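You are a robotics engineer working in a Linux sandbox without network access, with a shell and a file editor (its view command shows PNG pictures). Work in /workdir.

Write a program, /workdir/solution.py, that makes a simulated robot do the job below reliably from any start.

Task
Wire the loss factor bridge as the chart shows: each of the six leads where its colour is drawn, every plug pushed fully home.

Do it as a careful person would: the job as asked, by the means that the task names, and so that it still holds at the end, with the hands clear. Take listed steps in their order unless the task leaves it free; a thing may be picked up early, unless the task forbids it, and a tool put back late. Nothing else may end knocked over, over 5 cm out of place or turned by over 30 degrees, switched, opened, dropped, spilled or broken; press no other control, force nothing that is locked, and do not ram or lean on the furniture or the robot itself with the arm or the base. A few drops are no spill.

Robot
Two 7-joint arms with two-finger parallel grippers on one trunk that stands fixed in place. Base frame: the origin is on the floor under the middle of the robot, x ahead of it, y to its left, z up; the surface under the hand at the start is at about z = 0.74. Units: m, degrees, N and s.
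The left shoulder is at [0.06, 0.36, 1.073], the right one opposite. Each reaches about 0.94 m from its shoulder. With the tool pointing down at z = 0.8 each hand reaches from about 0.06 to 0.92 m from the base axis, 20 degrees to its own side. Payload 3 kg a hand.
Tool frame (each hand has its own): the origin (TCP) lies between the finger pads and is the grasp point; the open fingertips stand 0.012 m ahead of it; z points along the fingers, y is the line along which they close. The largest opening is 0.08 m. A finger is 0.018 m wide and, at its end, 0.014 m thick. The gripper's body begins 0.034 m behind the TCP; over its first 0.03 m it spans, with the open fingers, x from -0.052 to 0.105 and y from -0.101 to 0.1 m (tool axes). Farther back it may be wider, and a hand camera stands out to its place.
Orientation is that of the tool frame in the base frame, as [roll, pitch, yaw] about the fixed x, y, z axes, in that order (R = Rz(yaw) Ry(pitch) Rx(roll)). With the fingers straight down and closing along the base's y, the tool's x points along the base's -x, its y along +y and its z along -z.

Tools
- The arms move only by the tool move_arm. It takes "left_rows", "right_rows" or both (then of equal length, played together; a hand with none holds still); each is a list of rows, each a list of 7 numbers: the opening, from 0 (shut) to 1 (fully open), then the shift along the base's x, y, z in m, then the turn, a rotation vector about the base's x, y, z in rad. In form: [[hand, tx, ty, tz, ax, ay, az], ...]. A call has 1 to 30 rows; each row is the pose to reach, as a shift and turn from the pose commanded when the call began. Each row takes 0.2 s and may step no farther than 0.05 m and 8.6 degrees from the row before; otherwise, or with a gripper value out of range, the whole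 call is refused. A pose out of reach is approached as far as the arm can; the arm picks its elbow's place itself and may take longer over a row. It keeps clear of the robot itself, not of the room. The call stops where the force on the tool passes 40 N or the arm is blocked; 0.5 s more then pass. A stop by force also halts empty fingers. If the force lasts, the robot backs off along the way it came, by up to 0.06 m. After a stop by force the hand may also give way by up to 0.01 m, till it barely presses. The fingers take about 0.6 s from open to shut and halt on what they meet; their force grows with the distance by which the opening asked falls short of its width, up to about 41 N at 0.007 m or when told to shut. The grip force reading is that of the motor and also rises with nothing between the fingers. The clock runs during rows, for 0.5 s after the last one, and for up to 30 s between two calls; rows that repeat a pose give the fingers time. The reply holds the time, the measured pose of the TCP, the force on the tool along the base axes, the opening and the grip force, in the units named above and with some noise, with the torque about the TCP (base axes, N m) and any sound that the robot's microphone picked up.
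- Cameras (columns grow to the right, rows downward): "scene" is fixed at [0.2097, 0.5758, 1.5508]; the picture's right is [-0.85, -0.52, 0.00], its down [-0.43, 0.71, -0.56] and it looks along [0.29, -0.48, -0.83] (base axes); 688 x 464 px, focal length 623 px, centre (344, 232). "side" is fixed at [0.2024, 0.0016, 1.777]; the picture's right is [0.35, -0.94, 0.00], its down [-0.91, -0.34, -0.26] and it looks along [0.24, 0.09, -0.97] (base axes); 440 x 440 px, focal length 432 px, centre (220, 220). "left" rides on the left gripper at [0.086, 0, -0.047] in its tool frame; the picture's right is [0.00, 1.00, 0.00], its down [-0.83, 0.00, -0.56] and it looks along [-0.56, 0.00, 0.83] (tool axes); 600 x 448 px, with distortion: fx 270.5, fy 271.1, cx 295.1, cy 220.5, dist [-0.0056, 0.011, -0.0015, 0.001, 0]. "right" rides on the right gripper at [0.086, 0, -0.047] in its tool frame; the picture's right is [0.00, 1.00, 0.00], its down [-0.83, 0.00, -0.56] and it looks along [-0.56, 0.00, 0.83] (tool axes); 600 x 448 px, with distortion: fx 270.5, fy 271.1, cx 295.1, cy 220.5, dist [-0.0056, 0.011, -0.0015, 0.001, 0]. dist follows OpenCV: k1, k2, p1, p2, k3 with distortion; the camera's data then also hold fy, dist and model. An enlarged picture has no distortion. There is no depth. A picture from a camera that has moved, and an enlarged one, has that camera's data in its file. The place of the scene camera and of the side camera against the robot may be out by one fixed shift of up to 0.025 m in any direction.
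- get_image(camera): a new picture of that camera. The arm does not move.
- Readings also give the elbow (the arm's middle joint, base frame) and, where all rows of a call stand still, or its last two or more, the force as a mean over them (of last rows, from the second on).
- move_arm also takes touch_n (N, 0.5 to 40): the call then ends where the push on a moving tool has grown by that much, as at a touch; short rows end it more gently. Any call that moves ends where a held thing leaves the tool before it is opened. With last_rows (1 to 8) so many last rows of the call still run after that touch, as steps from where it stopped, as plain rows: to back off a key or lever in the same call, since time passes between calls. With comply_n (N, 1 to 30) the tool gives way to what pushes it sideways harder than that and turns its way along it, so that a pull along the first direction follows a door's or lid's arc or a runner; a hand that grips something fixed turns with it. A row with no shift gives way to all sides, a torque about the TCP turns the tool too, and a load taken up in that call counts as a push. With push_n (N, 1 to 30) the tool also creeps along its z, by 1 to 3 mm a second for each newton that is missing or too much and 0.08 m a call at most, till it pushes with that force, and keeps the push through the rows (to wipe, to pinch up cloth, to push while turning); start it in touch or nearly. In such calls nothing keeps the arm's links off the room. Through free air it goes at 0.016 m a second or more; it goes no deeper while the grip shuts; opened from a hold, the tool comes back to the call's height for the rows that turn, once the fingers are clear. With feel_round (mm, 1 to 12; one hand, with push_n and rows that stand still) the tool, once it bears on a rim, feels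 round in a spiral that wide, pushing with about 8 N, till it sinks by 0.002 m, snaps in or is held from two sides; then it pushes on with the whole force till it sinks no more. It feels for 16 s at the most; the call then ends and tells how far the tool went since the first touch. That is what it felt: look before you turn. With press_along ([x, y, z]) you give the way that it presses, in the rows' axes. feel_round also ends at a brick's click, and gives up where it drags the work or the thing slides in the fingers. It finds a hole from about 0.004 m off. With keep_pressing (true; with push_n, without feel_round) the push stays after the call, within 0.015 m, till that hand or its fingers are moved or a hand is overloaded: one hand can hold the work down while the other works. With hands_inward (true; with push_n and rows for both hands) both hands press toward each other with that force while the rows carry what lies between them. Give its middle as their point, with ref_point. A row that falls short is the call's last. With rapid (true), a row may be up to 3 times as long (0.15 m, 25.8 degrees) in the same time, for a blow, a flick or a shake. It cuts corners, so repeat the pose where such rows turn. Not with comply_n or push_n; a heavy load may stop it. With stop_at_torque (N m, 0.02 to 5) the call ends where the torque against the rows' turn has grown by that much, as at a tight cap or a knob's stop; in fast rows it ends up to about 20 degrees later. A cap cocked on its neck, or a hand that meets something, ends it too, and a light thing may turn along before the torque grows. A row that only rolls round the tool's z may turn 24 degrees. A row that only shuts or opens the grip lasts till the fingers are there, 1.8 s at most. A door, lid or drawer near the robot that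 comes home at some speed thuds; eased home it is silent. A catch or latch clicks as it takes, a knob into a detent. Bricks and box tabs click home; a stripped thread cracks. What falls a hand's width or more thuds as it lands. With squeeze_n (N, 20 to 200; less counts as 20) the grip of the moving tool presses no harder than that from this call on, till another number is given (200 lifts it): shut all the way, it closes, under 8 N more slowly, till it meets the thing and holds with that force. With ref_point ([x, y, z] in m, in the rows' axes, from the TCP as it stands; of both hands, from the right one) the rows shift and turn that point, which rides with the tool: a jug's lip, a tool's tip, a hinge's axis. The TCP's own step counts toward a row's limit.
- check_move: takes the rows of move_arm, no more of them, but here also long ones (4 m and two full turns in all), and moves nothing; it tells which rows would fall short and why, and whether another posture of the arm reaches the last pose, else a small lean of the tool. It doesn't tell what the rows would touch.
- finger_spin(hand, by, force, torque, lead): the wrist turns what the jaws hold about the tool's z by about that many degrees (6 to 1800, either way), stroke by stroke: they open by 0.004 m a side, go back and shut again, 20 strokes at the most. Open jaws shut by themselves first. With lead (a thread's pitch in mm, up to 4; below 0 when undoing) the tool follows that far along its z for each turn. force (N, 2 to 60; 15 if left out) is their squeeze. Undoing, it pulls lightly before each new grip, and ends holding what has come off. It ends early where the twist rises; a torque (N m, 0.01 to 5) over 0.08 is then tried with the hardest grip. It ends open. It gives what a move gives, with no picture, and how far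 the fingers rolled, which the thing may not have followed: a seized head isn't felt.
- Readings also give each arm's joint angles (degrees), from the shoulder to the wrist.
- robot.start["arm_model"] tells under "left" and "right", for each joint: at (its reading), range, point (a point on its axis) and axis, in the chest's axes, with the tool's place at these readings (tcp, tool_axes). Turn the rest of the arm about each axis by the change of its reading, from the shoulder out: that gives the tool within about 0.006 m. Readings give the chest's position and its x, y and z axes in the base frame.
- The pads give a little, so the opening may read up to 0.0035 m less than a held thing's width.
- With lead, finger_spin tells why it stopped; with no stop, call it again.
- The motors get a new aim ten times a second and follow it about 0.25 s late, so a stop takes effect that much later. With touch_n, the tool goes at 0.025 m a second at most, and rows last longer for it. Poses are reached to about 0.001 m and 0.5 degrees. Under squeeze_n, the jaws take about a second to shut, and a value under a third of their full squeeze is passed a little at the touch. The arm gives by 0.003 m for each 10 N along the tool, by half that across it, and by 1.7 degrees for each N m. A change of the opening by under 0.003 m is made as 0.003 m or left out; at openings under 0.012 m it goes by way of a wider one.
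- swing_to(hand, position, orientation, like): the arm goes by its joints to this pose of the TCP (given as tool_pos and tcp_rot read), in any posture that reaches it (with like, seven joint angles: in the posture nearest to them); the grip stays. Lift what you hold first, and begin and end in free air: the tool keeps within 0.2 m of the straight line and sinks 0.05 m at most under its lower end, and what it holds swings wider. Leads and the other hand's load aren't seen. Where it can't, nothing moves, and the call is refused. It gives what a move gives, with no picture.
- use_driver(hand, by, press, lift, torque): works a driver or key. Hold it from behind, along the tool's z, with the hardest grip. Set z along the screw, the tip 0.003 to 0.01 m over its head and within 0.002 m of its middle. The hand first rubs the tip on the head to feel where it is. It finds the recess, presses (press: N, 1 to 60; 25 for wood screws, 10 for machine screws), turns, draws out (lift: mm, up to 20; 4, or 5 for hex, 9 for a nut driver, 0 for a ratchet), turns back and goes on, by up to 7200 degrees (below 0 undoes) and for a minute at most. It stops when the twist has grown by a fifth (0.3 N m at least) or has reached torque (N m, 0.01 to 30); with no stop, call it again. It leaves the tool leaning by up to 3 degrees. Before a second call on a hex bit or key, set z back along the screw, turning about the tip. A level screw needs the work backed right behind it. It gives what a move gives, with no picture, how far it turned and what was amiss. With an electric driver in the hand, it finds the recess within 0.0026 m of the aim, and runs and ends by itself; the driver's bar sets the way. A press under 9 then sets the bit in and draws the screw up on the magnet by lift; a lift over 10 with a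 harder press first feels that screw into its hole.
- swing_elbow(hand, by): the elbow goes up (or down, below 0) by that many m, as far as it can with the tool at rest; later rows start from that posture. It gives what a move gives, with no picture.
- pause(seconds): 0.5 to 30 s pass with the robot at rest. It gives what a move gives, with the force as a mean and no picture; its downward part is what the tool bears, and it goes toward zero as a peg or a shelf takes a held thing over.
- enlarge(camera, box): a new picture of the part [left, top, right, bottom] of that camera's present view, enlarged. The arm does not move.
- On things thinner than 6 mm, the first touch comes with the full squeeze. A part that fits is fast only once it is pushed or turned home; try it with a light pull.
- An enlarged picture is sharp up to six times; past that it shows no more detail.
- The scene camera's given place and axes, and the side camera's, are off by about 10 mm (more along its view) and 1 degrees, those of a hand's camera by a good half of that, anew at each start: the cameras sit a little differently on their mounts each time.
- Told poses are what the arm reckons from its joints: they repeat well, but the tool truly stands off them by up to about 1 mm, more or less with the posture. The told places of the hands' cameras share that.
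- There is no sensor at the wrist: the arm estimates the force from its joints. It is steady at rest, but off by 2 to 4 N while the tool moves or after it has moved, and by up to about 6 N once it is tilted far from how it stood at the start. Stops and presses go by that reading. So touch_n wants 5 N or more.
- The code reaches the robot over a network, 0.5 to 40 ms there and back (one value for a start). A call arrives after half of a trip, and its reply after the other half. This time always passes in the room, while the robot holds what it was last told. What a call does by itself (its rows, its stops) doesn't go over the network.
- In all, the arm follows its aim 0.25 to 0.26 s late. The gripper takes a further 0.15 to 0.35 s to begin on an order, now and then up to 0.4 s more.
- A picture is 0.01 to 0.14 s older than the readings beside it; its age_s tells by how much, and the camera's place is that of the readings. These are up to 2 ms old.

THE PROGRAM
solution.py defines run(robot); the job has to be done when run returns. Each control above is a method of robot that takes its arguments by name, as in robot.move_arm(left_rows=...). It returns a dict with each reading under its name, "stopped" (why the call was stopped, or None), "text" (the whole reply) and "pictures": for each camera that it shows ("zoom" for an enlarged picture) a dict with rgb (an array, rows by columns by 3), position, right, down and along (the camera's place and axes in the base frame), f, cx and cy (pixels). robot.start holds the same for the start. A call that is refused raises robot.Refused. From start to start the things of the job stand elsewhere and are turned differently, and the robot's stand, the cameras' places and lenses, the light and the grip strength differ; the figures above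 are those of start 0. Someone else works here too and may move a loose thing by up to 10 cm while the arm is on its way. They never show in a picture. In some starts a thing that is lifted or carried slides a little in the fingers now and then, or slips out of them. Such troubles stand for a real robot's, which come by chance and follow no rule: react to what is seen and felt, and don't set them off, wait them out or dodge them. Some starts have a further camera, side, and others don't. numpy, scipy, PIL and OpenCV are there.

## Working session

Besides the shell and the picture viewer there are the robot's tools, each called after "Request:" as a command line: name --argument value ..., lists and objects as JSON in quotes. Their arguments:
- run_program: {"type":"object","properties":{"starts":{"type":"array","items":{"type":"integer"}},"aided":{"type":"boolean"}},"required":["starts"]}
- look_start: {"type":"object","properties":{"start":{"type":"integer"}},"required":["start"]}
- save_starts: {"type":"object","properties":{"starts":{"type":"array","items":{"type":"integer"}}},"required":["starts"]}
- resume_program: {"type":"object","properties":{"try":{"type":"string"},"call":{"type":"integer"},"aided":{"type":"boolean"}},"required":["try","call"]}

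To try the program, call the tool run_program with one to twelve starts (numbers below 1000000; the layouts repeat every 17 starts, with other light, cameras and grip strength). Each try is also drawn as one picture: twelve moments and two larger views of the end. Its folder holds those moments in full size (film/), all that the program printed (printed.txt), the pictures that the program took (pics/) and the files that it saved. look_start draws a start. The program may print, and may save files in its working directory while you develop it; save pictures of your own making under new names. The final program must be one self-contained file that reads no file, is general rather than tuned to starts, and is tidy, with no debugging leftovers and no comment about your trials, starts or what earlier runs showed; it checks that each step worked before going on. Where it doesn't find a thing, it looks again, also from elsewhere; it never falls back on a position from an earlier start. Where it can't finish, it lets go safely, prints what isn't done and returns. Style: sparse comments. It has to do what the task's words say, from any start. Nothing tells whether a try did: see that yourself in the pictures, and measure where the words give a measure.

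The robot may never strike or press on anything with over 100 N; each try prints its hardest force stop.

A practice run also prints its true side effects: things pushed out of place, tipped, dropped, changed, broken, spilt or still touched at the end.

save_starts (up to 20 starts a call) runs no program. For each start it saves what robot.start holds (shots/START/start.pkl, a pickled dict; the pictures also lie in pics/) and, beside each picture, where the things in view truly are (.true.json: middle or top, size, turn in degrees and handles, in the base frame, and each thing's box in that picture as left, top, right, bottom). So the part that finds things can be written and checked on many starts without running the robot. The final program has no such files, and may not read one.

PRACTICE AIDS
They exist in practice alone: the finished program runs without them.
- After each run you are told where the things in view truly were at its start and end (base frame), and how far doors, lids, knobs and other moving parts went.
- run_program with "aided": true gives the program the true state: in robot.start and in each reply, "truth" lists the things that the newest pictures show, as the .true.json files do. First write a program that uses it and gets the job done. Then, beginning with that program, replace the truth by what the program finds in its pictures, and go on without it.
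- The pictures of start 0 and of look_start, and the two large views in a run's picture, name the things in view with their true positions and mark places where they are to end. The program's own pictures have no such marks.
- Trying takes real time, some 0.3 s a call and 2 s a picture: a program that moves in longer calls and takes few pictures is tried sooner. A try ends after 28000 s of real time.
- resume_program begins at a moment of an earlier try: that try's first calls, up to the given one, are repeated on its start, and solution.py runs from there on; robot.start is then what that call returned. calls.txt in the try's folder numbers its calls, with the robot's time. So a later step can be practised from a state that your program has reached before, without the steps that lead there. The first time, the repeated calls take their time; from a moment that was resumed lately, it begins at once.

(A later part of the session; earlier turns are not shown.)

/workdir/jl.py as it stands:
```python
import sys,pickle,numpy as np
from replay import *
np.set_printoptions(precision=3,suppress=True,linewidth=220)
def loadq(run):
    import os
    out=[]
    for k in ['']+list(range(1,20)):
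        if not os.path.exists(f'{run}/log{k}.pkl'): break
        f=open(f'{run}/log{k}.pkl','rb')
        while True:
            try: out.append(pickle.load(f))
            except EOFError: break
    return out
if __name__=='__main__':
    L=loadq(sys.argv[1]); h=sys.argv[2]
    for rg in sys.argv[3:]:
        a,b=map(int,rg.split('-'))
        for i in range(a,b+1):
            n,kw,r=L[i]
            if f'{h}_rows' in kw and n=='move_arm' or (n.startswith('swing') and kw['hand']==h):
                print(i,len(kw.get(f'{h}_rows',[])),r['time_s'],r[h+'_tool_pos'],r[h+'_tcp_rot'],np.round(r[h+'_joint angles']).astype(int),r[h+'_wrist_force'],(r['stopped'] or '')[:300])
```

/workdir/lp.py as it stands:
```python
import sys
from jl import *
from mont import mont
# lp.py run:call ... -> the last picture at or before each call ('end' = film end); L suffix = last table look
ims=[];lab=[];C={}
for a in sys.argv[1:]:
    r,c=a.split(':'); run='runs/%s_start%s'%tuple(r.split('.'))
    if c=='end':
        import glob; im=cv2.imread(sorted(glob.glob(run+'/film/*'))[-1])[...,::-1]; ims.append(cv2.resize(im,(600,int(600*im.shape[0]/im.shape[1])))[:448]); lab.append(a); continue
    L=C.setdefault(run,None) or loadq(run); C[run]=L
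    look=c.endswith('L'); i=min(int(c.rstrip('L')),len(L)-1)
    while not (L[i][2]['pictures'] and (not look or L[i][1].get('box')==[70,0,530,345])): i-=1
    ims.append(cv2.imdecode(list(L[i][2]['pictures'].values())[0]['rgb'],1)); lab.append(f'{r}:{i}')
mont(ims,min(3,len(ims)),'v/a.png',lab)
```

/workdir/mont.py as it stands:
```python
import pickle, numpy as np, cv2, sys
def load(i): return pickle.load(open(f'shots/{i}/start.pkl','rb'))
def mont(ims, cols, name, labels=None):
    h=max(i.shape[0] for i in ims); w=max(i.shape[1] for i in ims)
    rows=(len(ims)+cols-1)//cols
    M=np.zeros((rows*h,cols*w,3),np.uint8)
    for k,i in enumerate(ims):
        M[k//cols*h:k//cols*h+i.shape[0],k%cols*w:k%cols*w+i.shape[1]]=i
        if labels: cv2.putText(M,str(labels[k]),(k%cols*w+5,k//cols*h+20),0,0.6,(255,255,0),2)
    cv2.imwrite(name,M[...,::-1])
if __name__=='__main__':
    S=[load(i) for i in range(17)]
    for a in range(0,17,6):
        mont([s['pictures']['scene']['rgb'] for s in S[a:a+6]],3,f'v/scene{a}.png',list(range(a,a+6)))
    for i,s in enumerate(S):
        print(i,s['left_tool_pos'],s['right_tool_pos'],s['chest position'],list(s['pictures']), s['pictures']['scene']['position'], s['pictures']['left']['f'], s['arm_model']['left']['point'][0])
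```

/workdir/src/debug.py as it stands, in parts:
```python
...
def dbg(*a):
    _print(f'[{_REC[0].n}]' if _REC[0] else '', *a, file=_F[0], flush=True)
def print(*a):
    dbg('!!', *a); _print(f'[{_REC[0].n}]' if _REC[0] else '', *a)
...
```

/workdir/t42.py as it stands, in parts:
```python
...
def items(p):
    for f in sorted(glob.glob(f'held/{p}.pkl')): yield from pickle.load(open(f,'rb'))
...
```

Request:
run_program --starts '[55,72,19,27,74,60,33,28]'

```text
start 55: the program ran to its end; ended at 1500 s after 1117 calls; force stops 0; side effects: none; picture: runs/022_start55/film.png
truly, at the start (base frame, m): yellow test lead middle [0.504, 0.42, 0.743]; yellow test plug middle [0.646, 0.438, 0.748], turned -96.0 degrees; yellow test plug middle [0.639, 0.373, 0.748], turned -96.0 degrees; red test lead middle [0.407, 0.169, 0.743]; red test plug middle [0.551, 0.191, 0.748], turned -94.0 degrees; red test plug middle [0.541, 0.124, 0.748], turned -89.0 degrees; black test lead middle [0.51, 0.148, 0.744]; black test plug middle [0.653, 0.14, 0.748], turned -106.0 degrees; black test plug middle [0.634, 0.077, 0.748], turned -99.0 degrees; green test lead middle [0.474, -0.021, 0.744]; green test plug middle [0.618, 0.021, 0.748], turned -86.0 degrees; green test plug middle [0.607, -0.035, 0.748], turned -78.0 degrees; red test lead middle [0.525, -0.107, 0.744]; red test plug middle [0.672, -0.1, 0.748], turned -99.0 degrees; red test plug middle [0.652, -0.163, 0.748], turned -92.0 degrees; blue test lead middle [0.425, -0.154, 0.743]
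truly, at the end (base frame, m): yellow test lead middle [0.575, -0.153, 0.759]; yellow test plug middle [0.711, -0.093, 0.78], turned -90.0 degrees; yellow test plug middle [0.711, -0.22, 0.78], turned -90.0 degrees; red test lead middle [0.613, 0.24, 0.76]; red test plug middle [0.711, 0.352, 0.78], turned -89.0 degrees; red test plug middle [0.711, 0.197, 0.78], turned -91.0 degrees; black test lead middle [0.599, 0.175, 0.757]; black test plug middle [0.711, 0.268, 0.78], turned -90.0 degrees; black test plug middle [0.711, 0.033, 0.78], turned -91.0 degrees; green test lead middle [0.579, 0.025, 0.755]; green test plug middle [0.711, 0.109, 0.78], turned -90.0 degrees; green test plug middle [0.711, -0.051, 0.78], turned -90.0 degrees; red test lead middle [0.605, -0.01, 0.759]; red test plug middle [0.711, 0.153, 0.78], turned -89.0 degrees; red test plug middle [0.711, -0.174, 0.78], turned -90.0 degrees; blue test lead middle [0.601, 0.147, 0.762]
[1117] All six leads are wired.

start 72: the program ran to its end; ended at 1456 s after 1065 calls; force stops 0; side effects: none; picture: runs/022_start72/film.png
truly, at the start (base frame, m): yellow test lead middle [0.504, 0.42, 0.743]; yellow test plug middle [0.646, 0.438, 0.748], turned -96.0 degrees; yellow test plug middle [0.639, 0.373, 0.748], turned -96.0 degrees; red test lead middle [0.407, 0.169, 0.743]; red test plug middle [0.551, 0.191, 0.748], turned -94.0 degrees; red test plug middle [0.541, 0.124, 0.748], turned -89.0 degrees; black test lead middle [0.51, 0.148, 0.744]; black test plug middle [0.653, 0.14, 0.748], turned -106.0 degrees; black test plug middle [0.634, 0.077, 0.748], turned -99.0 degrees; green test lead middle [0.474, -0.021, 0.744]; green test plug middle [0.618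, 0.021, 0.748], turned -86.0 degrees; green test plug middle [0.607, -0.035, 0.748], turned -78.0 degrees; red test lead middle [0.525, -0.107, 0.744]; red test plug middle [0.672, -0.1, 0.748], turned -99.0 degrees; red test plug middle [0.652, -0.163, 0.748], turned -92.0 degrees; blue test lead middle [0.425, -0.154, 0.743]
truly, at the end (base frame, m): yellow test lead middle [0.576, -0.156, 0.757]; yellow test plug middle [0.711, -0.093, 0.78], turned -90.0 degrees; yellow test plug middle [0.711, -0.22, 0.78], turned -90.0 degrees; red test lead middle [0.601, 0.247, 0.758]; red test plug middle [0.711, 0.352, 0.78], turned -90.0 degrees; red test plug middle [0.711, 0.197, 0.78], turned -91.0 degrees; black test lead middle [0.597, 0.174, 0.756]; black test plug middle [0.711, 0.268, 0.78], turned -90.0 degrees; black test plug middle [0.711, 0.033, 0.78], turned -91.0 degrees; green test lead middle [0.579, 0.033, 0.755]; green test plug middle [0.711, 0.109, 0.78], turned -90.0 degrees; green test plug middle [0.711, -0.051, 0.78], turned -90.0 degrees; red test lead middle [0.605, -0.009, 0.76]; red test plug middle [0.711, 0.153, 0.78], turned -90.0 degrees; red test plug middle [0.711, -0.174, 0.78], turned -90.0 degrees; blue test lead middle [0.601, 0.148, 0.763]
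[637] the red plug does not sit well in the fingers
[1065] All six leads are wired.

start 19: the program ran to its end; ended at 1319 s after 1006 calls; force stops 0; side effects: none; picture: runs/022_start19/film.png
truly, at the start (base frame, m): yellow test lead middle [0.324, 0.406, 0.743]; yellow test plug middle [0.467, 0.402, 0.748], turned -105.0 degrees; yellow test plug middle [0.45, 0.339, 0.748], turned -104.0 degrees; red test lead middle [0.447, 0.29, 0.743]; red test plug middle [0.584, 0.333, 0.748], turned -86.0 degrees; red test plug middle [0.589, 0.267, 0.748], turned -86.0 degrees; black test lead middle [0.402, 0.107, 0.743]; black test plug middle [0.522, 0.191, 0.748], turned -71.0 degrees; black test plug middle [0.54, 0.125, 0.748], turned -65.0 degrees; green test lead middle [0.432, 0.077, 0.744]; green test plug middle [0.576, 0.082, 0.748], turned -101.0 degrees; green test plug middle [0.562, 0.016, 0.748], turned -104.0 degrees; red test lead middle [0.365, -0.162, 0.743]; red test plug middle [0.489, -0.091, 0.748], turned -73.0 degrees; red test plug middle [0.508, -0.154, 0.748], turned -73.0 degrees; blue test lead middle [0.332, -0.261, 0.743]
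truly, at the end (base frame, m): yellow test lead middle [0.476, -0.154, 0.757]; yellow test plug middle [0.611, -0.093, 0.78], turned -90.0 degrees; yellow test plug middle [0.611, -0.22, 0.78], turned -90.0 degrees; red test lead middle [0.479, 0.271, 0.754]; red test plug middle [0.611, 0.352, 0.78], turned -90.0 degrees; red test plug middle [0.611, 0.197, 0.78], turned -90.0 degrees; black test lead middle [0.49, 0.146, 0.755]; black test plug middle [0.611, 0.268, 0.78], turned -90.0 degrees; black test plug middle [0.611, 0.033, 0.78], turned -90.0 degrees; green test lead middle [0.478, 0.026, 0.755]; green test plug middle [0.611, 0.109, 0.78], turned -90.0 degrees; green test plug middle [0.611, -0.051, 0.78], turned -90.0 degrees; red test lead middle [0.504, -0.008, 0.761]; red test plug middle [0.611, 0.153, 0.78], turned -90.0 degrees; red test plug middle [0.611, -0.174, 0.78], turned -91.0 degrees; blue test lead middle [0.502, 0.146, 0.76]
[1006] All six leads are wired.

start 27: the program ran to its end; ended at 1219 s after 917 calls; force stops 0; side effects: none; picture: runs/022_start27/film.png
truly, at the start (base frame, m): yellow test lead middle [0.38, 0.196, 0.743]; yellow test plug middle [0.504, 0.268, 0.748], turned -73.0 degrees; yellow test plug middle [0.522, 0.204, 0.748], turned -72.0 degrees; red test lead middle [0.486, 0.215, 0.744]; red test plug middle [0.628, 0.215, 0.748], turned -104.0 degrees; red test plug middle [0.614, 0.15, 0.748], turned -104.0 degrees; black test lead middle [0.351, -0.026, 0.743]; black test plug middle [0.468, 0.032, 0.75], turned 126.0 degrees; black test plug middle [0.492, -0.021, 0.748], turned 86.0 degrees; green test lead middle [0.504, 0.064, 0.743]; green test plug middle [0.638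, 0.015, 0.748], turned -123.0 degrees; green test plug middle [0.602, -0.04, 0.748], turned -123.0 degrees; red test lead middle [0.425, -0.149, 0.743]; red test plug middle [0.568, -0.158, 0.748], turned -106.0 degrees; red test plug middle [0.549, -0.221, 0.748], turned -106.0 degrees; blue test lead middle [0.52, -0.39, 0.743]
truly, at the end (base frame, m): yellow test lead middle [0.528, -0.216, 0.755]; yellow test plug middle [0.661, -0.143, 0.78], turned -91.0 degrees; yellow test plug middle [0.661, -0.27, 0.78], turned -90.0 degrees; red test lead middle [0.528, 0.229, 0.756]; red test plug middle [0.661, 0.302, 0.78], turned -90.0 degrees; red test plug middle [0.661, 0.147, 0.78], turned -90.0 degrees; black test lead middle [0.56, 0.102, 0.764]; black test plug middle [0.661, 0.218, 0.78], turned 91.0 degrees; black test plug middle [0.661, -0.017, 0.78], turned 90.0 degrees; green test lead middle [0.528, -0.019, 0.755]; green test plug middle [0.661, 0.059, 0.78], turned -90.0 degrees; green test plug middle [0.661, -0.101, 0.78], turned -90.0 degrees; red test lead middle [0.554, -0.059, 0.761]; red test plug middle [0.661, 0.103, 0.78], turned -89.0 degrees; red test plug middle [0.661, -0.224, 0.78], turned -90.0 degrees; blue test lead middle [0.551, 0.101, 0.76]
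[106] the left arm did not get through: stopped in row 1 (left hand): the arm was blocked (arm near the robot's body); the commanded pose is now the measured one
[917] All six leads are wired.

start 74: the program ran to its end; ended at 1150 s after 879 calls; force stops 0; side effects: none; picture: runs/022_start74/film.png
truly, at the start (base frame, m): yellow test lead middle [0.328, 0.258, 0.743]; yellow test plug middle [0.471, 0.256, 0.748], turned -104.0 degrees; yellow test plug middle [0.455, 0.193, 0.748], turned -103.0 degrees; red test lead middle [0.396, 0.159, 0.743]; red test plug middle [0.539, 0.168, 0.748], turned -99.0 degrees; red test plug middle [0.528, 0.103, 0.748], turned -100.0 degrees; black test lead middle [0.438, -0.052, 0.743]; black test plug middle [0.552, 0.034, 0.748], turned -66.0 degrees; black test plug middle [0.579, -0.026, 0.748], turned -66.0 degrees; green test lead middle [0.406, -0.202, 0.744]; green test plug middle [0.537, -0.143, 0.748], turned -79.0 degrees; green test plug middle [0.548, -0.206, 0.748], turned -80.0 degrees; red test lead middle [0.385, -0.263, 0.744]; red test plug middle [0.527, -0.252, 0.748], turned -98.0 degrees; red test plug middle [0.519, -0.318, 0.748], turned -99.0 degrees; blue test lead middle [0.411, -0.389, 0.743]
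truly, at the end (base frame, m): yellow test lead middle [0.475, -0.309, 0.758]; yellow test plug middle [0.611, -0.243, 0.78], turned -90.0 degrees; yellow test plug middle [0.611, -0.37, 0.78], turned -90.0 degrees; red test lead middle [0.476, 0.124, 0.757]; red test plug middle [0.611, 0.202, 0.78], turned -90.0 degrees; red test plug middle [0.61, 0.047, 0.78], turned -90.0 degrees; black test lead middle [0.487, 0.001, 0.754]; black test plug middle [0.611, 0.118, 0.78], turned -90.0 degrees; black test plug middle [0.611, -0.117, 0.78], turned -90.0 degrees; green test lead middle [0.511, -0.09, 0.761]; green test plug middle [0.611, -0.041, 0.78], turned -90.0 degrees; green test plug middle [0.611, -0.201, 0.78], turned -90.0 degrees; red test lead middle [0.507, -0.157, 0.763]; red test plug middle [0.611, 0.003, 0.78], turned -90.0 degrees; red test plug middle [0.611, -0.324, 0.78], turned -91.0 degrees; blue test lead middle [0.501, -0.004, 0.763]
[879] All six leads are wired.

start 60: the program ran to its end; ended at 1241 s after 925 calls; force stops 0; side effects: none; picture: runs/022_start60/film.png
truly, at the start (base frame, m): yellow test lead middle [0.447, 0.439, 0.743]; yellow test plug middle [0.585, 0.401, 0.748], turned -119.0 degrees; yellow test plug middle [0.553, 0.343, 0.748], turned -119.0 degrees; red test lead middle [0.436, 0.174, 0.745]; red test plug middle [0.544, 0.257, 0.748], turned -71.0 degrees; red test plug middle [0.582, 0.204, 0.748], turned -66.0 degrees; black test lead middle [0.441, 0.125, 0.744]; black test plug middle [0.577, 0.077, 0.748], turned -120.0 degrees; black test plug middle [0.545, 0.029, 0.748], turned -118.0 degrees; green test lead middle [0.413, -0.053, 0.743]; green test plug middle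 [0.553, -0.022, 0.748], turned -91.0 degrees; green test plug middle [0.552, -0.088, 0.748], turned -91.0 degrees; red test lead middle [0.4, -0.191, 0.743]; red test plug middle [0.539, -0.158, 0.748], turned -90.0 degrees; red test plug middle [0.539, -0.224, 0.748], turned -90.0 degrees; blue test lead middle [0.484, -0.312, 0.743]
truly, at the end (base frame, m): yellow test lead middle [0.476, -0.208, 0.766]; yellow test plug middle [0.611, -0.27, 0.78], turned 90.0 degrees; yellow test plug middle [0.611, -0.143, 0.78], turned 90.0 degrees; red test lead middle [0.48, 0.216, 0.756]; red test plug middle [0.611, 0.302, 0.78], turned -90.0 degrees; red test plug middle [0.611, 0.147, 0.78], turned -90.0 degrees; black test lead middle [0.487, 0.107, 0.755]; black test plug middle [0.611, 0.218, 0.78], turned -90.0 degrees; black test plug middle [0.611, -0.017, 0.78], turned -90.0 degrees; green test lead middle [0.478, -0.016, 0.756]; green test plug middle [0.611, 0.059, 0.78], turned -90.0 degrees; green test plug middle [0.611, -0.101, 0.78], turned -90.0 degrees; red test lead middle [0.503, -0.059, 0.761]; red test plug middle [0.611, 0.103, 0.78], turned -90.0 degrees; red test plug middle [0.611, -0.224, 0.78], turned -90.0 degrees; blue test lead middle [0.502, 0.102, 0.761]
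[925] All six leads are wired.

start 33: the program ran to its end; ended at 1275 s after 940 calls; force stops 0; side effects: none; picture: runs/022_start33/film.png
truly, at the start (base frame, m): yellow test lead middle [0.482, 0.314, 0.743]; yellow test plug middle [0.596, 0.403, 0.748], turned -64.0 degrees; yellow test plug middle [0.62, 0.342, 0.748], turned -64.0 degrees; red test lead middle [0.365, 0.231, 0.744]; red test plug middle [0.507, 0.255, 0.748], turned -95.0 degrees; red test plug middle [0.5, 0.184, 0.748], turned -95.0 degrees; black test lead middle [0.392, 0.116, 0.743]; black test plug middle [0.534, 0.1, 0.748], turned -110.0 degrees; black test plug middle [0.511, 0.038, 0.748], turned -110.0 degrees; green test lead middle [0.389, -0.035, 0.743]; green test plug middle [0.532, -0.026, 0.748], turned -100.0 degrees; green test plug middle [0.521, -0.091, 0.748], turned -100.0 degrees; red test lead middle [0.438, -0.249, 0.744]; red test plug middle [0.555, -0.166, 0.748], turned -68.0 degrees; red test plug middle [0.58, -0.228, 0.748], turned -68.0 degrees; blue test lead middle [0.474, -0.322, 0.744]
truly, at the end (base frame, m): yellow test lead middle [0.475, -0.202, 0.767]; yellow test plug middle [0.611, -0.27, 0.78], turned 89.0 degrees; yellow test plug middle [0.611, -0.142, 0.78], turned 89.0 degrees; red test lead middle [0.477, 0.227, 0.758]; red test plug middle [0.611, 0.302, 0.78], turned -90.0 degrees; red test plug middle [0.611, 0.147, 0.78], turned -90.0 degrees; black test lead middle [0.485, 0.101, 0.758]; black test plug middle [0.611, 0.218, 0.78], turned -90.0 degrees; black test plug middle [0.611, -0.017, 0.78], turned -90.0 degrees; green test lead middle [0.478, -0.023, 0.755]; green test plug middle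 [0.611, 0.059, 0.78], turned -90.0 degrees; green test plug middle [0.611, -0.101, 0.78], turned -90.0 degrees; red test lead middle [0.505, -0.062, 0.766]; red test plug middle [0.611, 0.103, 0.78], turned -90.0 degrees; red test plug middle [0.611, -0.224, 0.78], turned -90.0 degrees; blue test lead middle [0.502, 0.107, 0.764]
[505] the blue plug slipped out of the right hand
[940] All six leads are wired.

start 28: the program ran to its end; ended at 1108 s after 831 calls; force stops 0; side effects: none; picture: runs/022_start28/film.png
truly, at the start (base frame, m): yellow test lead middle [0.373, 0.375, 0.744]; yellow test plug middle [0.513, 0.408, 0.748], turned -90.0 degrees; yellow test plug middle [0.512, 0.341, 0.748], turned -90.0 degrees; red test lead middle [0.433, 0.315, 0.743]; red test plug middle [0.573, 0.285, 0.748], turned -115.0 degrees; red test plug middle [0.545, 0.225, 0.748], turned -115.0 degrees; black test lead middle [0.318, 0.038, 0.743]; black test plug middle [0.458, 0.065, 0.748], turned -92.0 degrees; black test plug middle [0.456, -0.001, 0.748], turned -92.0 degrees; green test lead middle [0.423, -0.035, 0.744]; green test plug middle [0.558, 0.009, 0.748], turned -86.0 degrees; green test plug middle [0.563, -0.057, 0.748], turned -86.0 degrees; red test lead middle [0.427, -0.164, 0.743]; red test plug middle [0.566, -0.128, 0.748], turned -89.0 degrees; red test plug middle [0.567, -0.194, 0.748], turned -89.0 degrees; blue test lead middle [0.391, -0.264, 0.743]
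truly, at the end (base frame, m): yellow test lead middle [0.477, -0.152, 0.756]; yellow test plug middle [0.611, -0.093, 0.779], turned -92.0 degrees; yellow test plug middle [0.611, -0.22, 0.78], turned -90.0 degrees; red test lead middle [0.479, 0.27, 0.755]; red test plug middle [0.611, 0.352, 0.78], turned -90.0 degrees; red test plug middle [0.611, 0.197, 0.78], turned -90.0 degrees; black test lead middle [0.485, 0.151, 0.756]; black test plug middle [0.611, 0.268, 0.78], turned -90.0 degrees; black test plug middle [0.611, 0.033, 0.78], turned -90.0 degrees; green test lead middle [0.48, 0.042, 0.755]; green test plug middle [0.611, 0.109, 0.78], turned -90.0 degrees; green test plug middle [0.611, -0.051, 0.78], turned -90.0 degrees; red test lead middle [0.504, -0.01, 0.76]; red test plug middle [0.611, 0.153, 0.78], turned -90.0 degrees; red test plug middle [0.611, -0.174, 0.78], turned -90.0 degrees; blue test lead middle [0.501, 0.148, 0.762]
[831] All six leads are wired.
```

```bash
cd /workdir && python3 sm.py 022
```

```text
022_start19 64:S9l(-16,34,-15°>-12,42) 95:S11l(-18,27,-15°>-10,36) 124:S7r(-15,-34,5°>-10,-39) 147:S1r(-16,-28,10°>-10,-32) sx3 184:P0l 237:P8r 286:P6l 326:S2l(-10,12,25°>-16,9) 351:P3l 410:P4l 453:P5l 496:T2l(-11,15,60°>-16,10) <0/22/0 c3> <gap2.7> 518:P2l(90°) 588:P10r 638:S1r(-10,-31,0°>-13,-6) 668:P7r 723:P1l 772:S11l(-10,36,0°>-13,9) 806:S9l(-12,41,50°>-10,34) 836:S9l(-10,34,20°>-10,14) 872:P11r 925:P9l N=12 [1006! All six leads are wired.] real 1712 sim 1319.1
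022_start27 64:S9l(-17,25,20°>-14,42) 92:T11l(-12,21,-20°>-19,18) <0/10/0 c4> <gap3.1> [106! the left arm did not get through: stopped in row 1 (left hand): the arm was blocked (ar] 109:<lost posture left> 120:S2l(-21,2,35°>-26,9) 145:P5l 184:P0l sx3 239:P3l 295:P8r 353:P2l 408:P6r 449:P4r 514:P10r 562:S1r(-6,-30,35°>-12,-4) 592:T7r(-3,-36,-40°>-18,-18) <0/22/0 c3> <gap2.3> 625:P1l 679:P7r(-75°) 746:S11l(-17,24,25°>-22,-12) 751:<LIFT> 792:P11r 836:P9r N=12 [917! All six leads are wired.] real 1545 sim 1219.3
022_start28 64:S9l(-11,34,0°>-12,42) 87:S11l(-12,28,0°>-10,36) 110:P0l 150:P3l 191:P2l 233:P5l 282:P6l(-65°) 323:P4l 374:P10r 413:P8r 474:S1r(-9,-32,-10°>-26,-6) 503:P7r 554:P1l(70°) 602:S11l(-10,36,5°>-13,9) 637:S9l(-12,41,50°>-10,14) 671:P11r 722:P9l(75°) N=12 [831! All six leads are wired.] real 1470 sim 1108.3
022_start33 62:S9l(-3,39,25°>-10,42) 85:P0l 125:P3l 163:P2l 204:S6l(-12,2,-30°>-14,9) 234:P8r 284:P5l 326:P6l 377:P4r 438:P10r [487! cannot shift 1] 498:S7r(-8,-38,-80°>-14,9) 503:<LIFT> [505! the blue plug slipped out of the right hand] [521! cannot shift 1] 532:S7r(-10,-38,-95°>-14,9) 537:<LIFT> 595:P1l 649:P7r <gap16.0> 711:S9l(-9,43,30°>-22,-12) 716:<LIFT> 769:P11l 829:P9r N=12 [940! All six leads are wired.] real 1640 sim 1274.6
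022_start55 63:S9l(-8,37,-5°>-14,42) 85:S11l(-9,31,-5°>-14,34) 112:S7r(-17,-26,-5°>-14,-39) 138:S1r(-16,-19,30°>-14,-32) 168:P0l 216:T3l(-15,8,-40°>-24,10) <0/10/0 c4> <gap3.0> 245:P3l 290:P2l(-65°) 331:P5l 385:S6r(-19,10,-85°>-14,10) 426:P6l 478:P8r 518:T4r(-2,-21,-35°>-12,-16) <gap2.7> 549:P4l <0/35/-21 c6> 567:T4r(-11,-17,-43°>-14,-4) <gap3.0> 597:P4l 665:P10r 724:S1r(-14,-32,-5°>-12,-6) 754:P7r 807:P1l 858:S11l(-14,35,5°>-24,4) 894:S9l(-17,37,50°>-18,22) 929:S11r(-23,4,-50°>-19,-18) 977:P9l 1032:P11r N=12 [1117! All six leads are wired.] real 1936 sim 1500.1
022_start60 67:S5r(-7,-4,0°>-20,-6) 99:P6l 140:P0l 181:P3l 226:T2l(-2,4,-40°>-14,6) <gap2.8> 251:P5l 291:P2l 340:P8r 378:P4r 442:P10r 489:T1r(0,-33,-15°>-14,-21) <gap2.8> 512:S7r(-2,-39,-15°>-14,-21) 549:S1l(-16,-15,40°>-16,9) 596:P1l 646:P7r(-75°) 700:S11l(-7,33,-30°>-13,9) 735:S9l(-5,39,35°>-24,-10) 740:<LIFT> 779:P11r 839:P9r(75°) N=12 [925! All six leads are wired.] real 1634 sim 1241.2
022_start72 63:S9l(-8,37,-5°>-14,42) 85:S11l(-9,31,-5°>-14,34) 111:S7r(-16,-26,-5°>-14,-39) 137:S1r(-16,-19,30°>-14,-32) 168:P0l 216:T3l(-16,8,-45°>-24,10) <0/10/0 c4> <gap3.1> 240:P3l(-65°) 297:P2l(-65°) 339:P5l 391:S6r(-19,10,-85°>-14,10) 428:P6l 484:P8r 522:T4r(-2,-21,-40°>-13,-15) <gap3.0> 554:P4l 621:P10r [637! the red plug does not sit well in the fingers] 669:P10r 727:S1r(-14,-32,-5°>-12,-6) 757:P7r 809:P1l 860:S11l(-15,34,5°>-25,4) 896:S9l(-18,36,50°>-10,10) 930:P11r 983:P9l(70°) N=12 [1065! All six leads are wired.] real 1972 sim 1456.2
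022_start74 70:S9r(-16,34,-15°>-10,38) 114:S11r(-17,28,-15°>-12,32) 145:P0l 184:S3l(-10,19,-10°>-13,24) 207:P2l 252:P3l 310:P6r 351:P5r 391:P8r 433:P4r 482:P10r(-65°) 531:S1r(-7,-30,-10°>-24,2) 563:P7r 614:P1l 665:S11l(-11,32,0°>-24,0) 715:S9l(-15,32,45°>-12,10) 749:P11r 796:P9r(75°) N=12 [879! All six leads are wired.] real 1516 sim 1149.6
```

```bash
cd /workdir && grep "seated" runs/022_start74/dbg.txt | tail -12; awk -F'[][]' '$2>=266 && $2<=290' runs/022_start74/dbg.txt | cut -c1-130; ls runs/022_start74 | head -20
```

```text
[840]    seated 0 [ 0.5 -0.2  0.4] agree 1.00
[842]    seated 1 [ 0.6 -0.2  0.5] agree 1.00
[844]    seated 2 [ 0.5  0.1 -0.1] agree 0.86
[846]    seated 3 [-0.8 -0.1  0.1] agree 1.00
[857]    seated 11 [ 0.7 -0.2  0.2] agree 1.00
[860]    seated 10 [ 0.6 -0.2  0.2] agree 1.00
[862]    seated 9 [0.7 0.2 0.4] agree 0.99
[864]    seated 8 [0.5 0.1 0.2] agree 1.00
[866]    seated 7 [ 0.6 -0.   0.1] agree 1.00
[868]    seated 6 [ 0.3 -0.1 -0.1] agree 1.00
[870]    seated 5 [0.1 0.1 0.1] agree 1.00
[872]    seated 4 [ 0.2 -0.4  0.3] agree 1.00
[266]    hole 2 [ 0.6 -0.1 -0.7]
[267]    held: along 5.6 across 0.4 up -1.1 yaw 1.4 pitch 0.3 agree 1.00 1.00 roll 5
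[269]    pre [-2.6 -0.1  1. ] [-0.8  1.4  2.4] [0.3598, 0.4621, 1.1541]
[270]    stage1 [ 4.2  0.2 -0.3] [-6.4  2.9  2.7]
[271]       push 7.4 mm 6.7 N [ 7.4  0.  -0.1] [-7.5  3.   2.9] None
[272]       push 8.3 mm 11.4 N [ 8.3 -0.4 -0.3] [-12.2   4.8   2.8] None
[273]       push 8.8 mm 17.3 N [ 8.8 -0.6 -0.4] [-18.1   7.2   3.6] None
[274]       push 9.2 mm 20.7 N [ 9.2 -0.5 -0.2] [-21.5   8.4   3.6] None
[275]       push 9.4 mm 22.7 N [ 9.4 -0.6 -0.2] [-23.5   9.    4.3] None
[276]       push 9.9 mm 26.8 N [ 9.9 -1.  -0.2] [-27.6  10.3   5.2] None
[277]       push 10.3 mm 30.1 N [10.3 -1.  -0.1] [-30.9  11.4   5. ] None
[278]       push 14.9 mm 20.4 N [14.9 -0.7  0.5] [-21.2   6.8   6.2] None
[279]       push 15.2 mm 24.2 N [15.2 -0.6  0.4] [-25.    8.2   7.2] None
[280]       push 17.3 mm 22.0 N [17.3 -0.4  0.7] [-22.8   9.2   6. ] None
[281]       push 18.1 mm 24.7 N [18.1 -0.4  0.4] [-25.5   9.8   5.9] snap
[282]       push 20.5 mm 24.3 N [20.5 -0.4  0.7] [-25.1   9.1   5.7] None
calls.txt
dbg.txt
film
film.png
log.pkl
log1.pkl
pics
printed.txt
solution.py
```

```bash
cd /workdir && cat > t48.py <<'EOF'
import re,glob,collections,numpy as np
A=[]
for f in sorted(glob.glob('runs/01[5-9]_*/dbg.txt')+glob.glob('runs/02*/dbg.txt')):
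    last={};hist=collections.defaultdict(list)
    for l in open(f):
        if g:=re.search(r'\[(\d+)\] +seated (\d+) \[ *(\S+) +(\S+) +(\S+) *\] agree (\S+)',l):
            if float(g[6])>0.5: hist[int(g[2])].append((int(g[1]),float(g[3]),float(g[6])))
    for k,h in hist.items():
        A+=[x[1] for x in h]
        if min(x[1] for x in h)<-0.05: print(f.split('/')[1],k,h)
A=np.array(A); print(len(A), dict(zip(*[a.tolist() for a in np.unique(np.clip(A,-1.5,2).round(1),return_counts=True)])))
EOF
python3 t48.py | cut -c1-700
```

```text
015_start17 4 [(378, -0.6, 1.0), (788, -0.6, 0.98)]
015_start17 7 [(518, -0.1, 1.0), (784, -0.2, 1.0)]
015_start17 9 [(743, -0.1, 1.0), (780, -0.0, 1.0)]
015_start21 1 [(709, 0.1, 1.0), (939, -0.2, 1.0)]
015_start21 9 [(878, 0.1, 1.0), (953, -0.1, 1.0)]
015_start23 3 [(285, -0.2, 1.0)]
015_start23 1 [(1090, -5.3, 0.98), (1105, -0.0, 1.0)]
015_start24 5 [(261, 0.3, 1.0), (1072, -0.1, 1.0)]
015_start26 5 [(297, 0.0, 1.0), (983, -0.2, 1.0)]
015_start29 9 [(837, -0.7, 0.99), (854, -0.9, 0.99)]
015_start30 2 [(228, 0.1, 0.98), (972, -0.1, 0.96)]
015_start31 4 [(440, 0.2, 1.0), (930, -0.1, 1.0)]
017_start23 4 [(524, -0.1, 1.0)]
017_start24 10 [(518, -0.0, 1.0), (875, -0.2, 1.0)]
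017_start24 11 [(786, -0.1, 1.0), (873, -0.0, 1.0)]
017_start40 5 [(375, -0.1, 1.0), (1003, -0.4, 1.0)]
017_start40 4 [(414, 0.0, 1.0), (1005, -0.2, 1.0)]
017_start41 6 [(329, 0.3, 0.91), (837, -0.2, 0.88)]
018_start23 3 [(410, 0.3, 1.0), (1005, -0.1, 1.0)]
018_start25 9 [(794, -0.1, 1.0), (816, 0.0, 1.0)]
018_start32 4 [(404, -0.1, 1.0), (878, 0.3, 1.0)]
019_start34 6 [(301, -0.1, 1.0), (884, -0.1, 0.99)]
019_start34 4 [(432, -0.4, 1.0), (910, -0.5, 1.0)]
019_start34 9 [(824, -6.7, 0.74), (849, -4.5, 0.64), (868, -0.6, 0.99), (887, -0.4, 0.99)]
019_start36 6 [(324, -0.1, 0.94), (1010, -0.0, 0.92)]
019_start36 11 [(941, -0.1, 1.0), (1026, 0.0, 1.0)]
019_start36 9 [(992, -0.5, 1.0), (1013, -0.6, 1.0)]
019_start37 11 [(811, -0.1, 1.0), (893, -0.2, 1.0)]
019_start37 9 [(861, -0.2, 1.0), (880, -0.1, 1.0)]
019_start38 9 [(1333, -0.2, 1.0)]
019_start39 6 [(325, -0.1, 0.92), (891, 0.2, 0.85)]
019_start39 9 [(873, -1.4, 0.61), (894, -1.4, 0.62)]
019_start44 6 [(477, 0.5, 0.99), (1035, -0.1, 1.0)]
019_start46 5 [(236, -0.1, 1.0), (875, 0.1, 1.0)]
019_start46 6 [(303, -0.1, 0.93), (873, 0.1, 0.89)]
019_start46 4 [(346, -0.1, 1.0), (877, 0.0, 1.0)]
019_start47 6 [(376, -0.1, 0.89), (958, -0.5, 0.9)]
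019_start47 8 [(455, -0.5, 1.0), (962, -0.6, 1.0)]
019_start47 7 [(767, -0.2, 1.0), (960, -0.3, 0.92)]
019_start47 9 [(941, -0.5, 0.61), (964, -0.2, 0.61)]
019_start50 0 [(116, -0.1, 1.0), (846, 0.0, 1.0)]
019_start58 4 [(455, -0.1, 1.0), (887, 0.1, 1.0)]
019_start58 9 [(854, -4.7, 0.81), (873, -0.6, 1.0), (894, -0.7, 1.0)]
019_start65 9 [(810, -0.1, 1.0), (847, -0.1, 1.0)]
020_start1 2 [(216, -0.1, 0.91), (804, 0.2, 0.85)]
020_start13 4 [(518, 0.2, 1.0), (1068, -0.1, 1.0)]
020_start13 10 [(626, -0.1, 1.0), (1093, 0.1, 1.0)]
020_start13 11 [(1001, -0.4, 1.0), (1091, -0.0, 1.0)]
020_start13 9 [(1053, -0.0, 1.0), (1078, -0.2, 1.0)]
020_start5 7 [(628, -0.1, 1.0), (941, 0.3, 1.0)]
020_start5 9 [(901, 0.1, 1.0), (922, -0.2, 1.0)]
021_start13 6 [(529, -0.2, 1.0), (1248, 0.1, 0.99)]
021_start13 10 [(678, -0.3, 1.0), (1269, -0.1, 1.0)]
021_start13 7 [(906, -0.2, 1.0), (1250, 0.2, 1.0)]
021_start13 11 [(1176, -0.1, 0.72), (1267, -0.5, 0.76)]
021_start14 0 [(147, -0.1, 1.0), (1052, 0.2, 1.0)]
021_start3 6 [(334, 0.3, 0.94), (1133, -0.1, 0.92)]
022_start19 10 [(624, -0.3, 1.0), (994, 0.1, 1.0)]
022_start19 11 [(908, 0.0, 1.0), (992, -0.2, 0.99)]
022_start27 3 [(275, -0.1, 1.0), (883, 0.4, 1.0)]
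022_start28 9 [(765, -4.7, 0.75), (783, 0.9, 1.0), (804, 0.7, 1.0)]
022_start33 9 [(869, -5.3, 0.99), (885, 0.4, 1.0), (925, 0.1, 1.0)]
022_start60 9 [(875, -0.2, 1.0), (910, 0.0, 1.0)]
022_start72 6 [(463, -0.1, 0.81), (1035, 0.1, 0.62)]
022_start74 3 [(291, -0.7, 0.99), (846, -0.8, 1.0)]
1156 {-1.5: 6, -1.4: 2, -0.9: 1, -0.8: 1, -0.7: 3, -0.6: 6, -0.5: 6, -0.4: 4, -0.3: 3, -0.2: 18, -0.1: 38, -0.0: 70, 0.1: 123, 0.2: 162, 0.3: 177, 0.4: 184, 0.5: 167, 0.6: 92, 0.7: 54, 0.8: 23, 0.9: 11, 1.0: 5}
```

```bash
cd /workdir && p(){ awk -F'[][]' -v a=$2 -v b=$3 '$2>=a && $2<=b' runs/$1/dbg.txt | sed -E 's/ +/ /g; s/None//' | cut -c1-110; echo; }; p 022_start28 738 783; p 019_start39 850 873; python3 lp.py 019.39:894 022.74:846 019.58:894 019.47:962 022.28:804 019.36:1013
```

```text
[739] pre [-3.1 0.1 -0.1] [0.6 2.5 0.3] [0.374, 0.327, 1.1581]
[740] stage1 [ 5. 0.1 -0.3] [-2.9 3.9 0.6]
[741] push 6.0 mm 7.2 N [ 6. -0.7 -0.1] [-6.6 5.8 1.1] 
[742] push 6.6 mm 12.1 N [ 6.6 -0.6 0.6] [-11.5 7.2 1.6] 
[743] push 6.6 mm 15.9 N [ 6.6 -0.6 0.7] [-15.3 7.3 1.6] 
[744] push 6.7 mm 18.5 N [ 6.7 -0.8 0.7] [-17.9 9.5 2.2] 
[745] push 6.9 mm 20.2 N [ 6.9 -1.1 0.8] [-19.6 9.6 2.3] 
[746] push 7.8 mm 22.6 N [ 7.8 -1.5 0.9] [-22. 10. 3.9] 
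[747] push 9.1 mm 23.1 N [ 9.1 -1.4 0.6] [-22.5 9.6 4.4] 
[748] push 12.3 mm 19.6 N [12.3 -1.2 1.2] [-19. 9.8 4.8] 
[749] push 13.6 mm 20.9 N [13.6 -0.8 1.6] [-20.3 10.2 4.7] 
[750] push 15.9 mm 20.8 N [15.9 -0.7 1.5] [-20.2 11.4 5.4] 
[751] push 16.7 mm 21.3 N [16.7 -0.5 1.6] [-20.7 10.1 4.8] 
[752] push 18.7 mm 21.0 N [18.7 -0.6 1.8] [-20.4 10.5 4.9] 
[753] push 20.1 mm 21.3 N [20.1 -0.6 1.9] [-20.7 11.5 5.3] 
[754] push 21.8 mm 21.0 N [21.8 -0.5 1.7] [-20.4 11.5 5.4] 
[755] push 23.1 mm 21.0 N [23.1 -0.3 1.8] [-20.4 12. 6.8] 
[756] push 24.4 mm 21.4 N [24.4 -0.4 1.8] [-20.8 11.9 7. ] 
[765] seated 9 [-4.7 0.2 0.3] agree 0.75
[768] gap 0.0153 27.4 [ 0. -0. -0.] [0.7 0.9 1.1]
[769] push 9.3 mm 3.3 N [ 9.3 -0.5 0.2] [-2.6 2.9 1.2] 
[770] push 9.4 mm 7.1 N [ 9.4 -0.5 0.2] [-6.4 3.2 1.8] 
[771] push 10.0 mm 9.6 N [10. -0.6 0.1] [-8.9 5.4 2.4] 
[772] push 10.2 mm 12.0 N [10.2 -0.5 0.1] [-11.3 5.7 2.8] 
[773] push 10.5 mm 13.5 N [10.5 -0.5 0.3] [-12.8 5.5 2.6] 
[774] push 11.8 mm 16.7 N [11.8 -0.6 0.1] [-16. 8.7 3.6] 
[775] push 12.7 mm 16.3 N [12.7 -0.6 0.1] [-15.6 7.9 2.6] 
[776] push 14.9 mm 16.2 N [14.9 -0.6 0.1] [-15.5 6.9 2.8] snap
[777] push 14.9 mm 20.4 N [14.9 -0.6 0.1] [-19.7 8.6 2.9] 
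[783] seated 9 [ 0.9 -0. 0.7] agree 1.00

[850] push 8.2 mm 6.2 N [ 8.2 0.1 -0.4] [-9.2 1.1 -0.1] 
[851] push 9.2 mm 9.8 N [ 9.2 0.1 -0.7] [-12.8 1.5 -0.5] 
[852] push 9.7 mm 11.2 N [ 9.7 -0.3 -0.4] [-14.2 2.6 0.4] 
[853] push 10.2 mm 12.9 N [10.2 -0.4 -0.7] [-15.9 2.1 0.5] 
[854] push 11.0 mm 16.3 N [11. -0.7 -0.6] [-19.3 2.9 0.6] 
[855] push 11.2 mm 18.7 N [11.2 -0.8 -0.5] [-21.7 3.1 0.5] 
[856] push 13.0 mm 16.6 N [13. -0.5 -0.2] [-19.6 3.5 0.8] 
[857] push 13.3 mm 20.7 N [13.3 -0.5 -0.3] [-23.7 5.3 2.8] 
[858] push 15.5 mm 19.2 N [15.5 -1. 0.3] [-22.2 4.4 3. ] 
[859] push 16.7 mm 20.0 N [16.7 -0.7 0.6] [-23. 5.8 2.7] 
[860] push 18.9 mm 20.7 N [18.9 -0.6 1.1] [-23.7 6.4 4.3] 
[861] push 20.4 mm 20.8 N [20.4 -0.6 1. ] [-23.8 5.7 4.8] 
[862] push 22.2 mm 20.4 N [22.2 -0.4 1.2] [-23.4 4.7 4.6] 
[863] push 23.4 mm 21.0 N [23.4 -0.5 1.2] [-24. 4.9 4.5] 
[864] push 25.1 mm 20.2 N [25.1 -0.3 1.3] [-23.2 4.7 4.8] snap
[865] push 25.8 mm 21.8 N [25.8 -0.2 1.3] [-24.8 5.4 5. ] 
[873] seated 9 [-1.4 -0.3 0.4] agree 0.61
```

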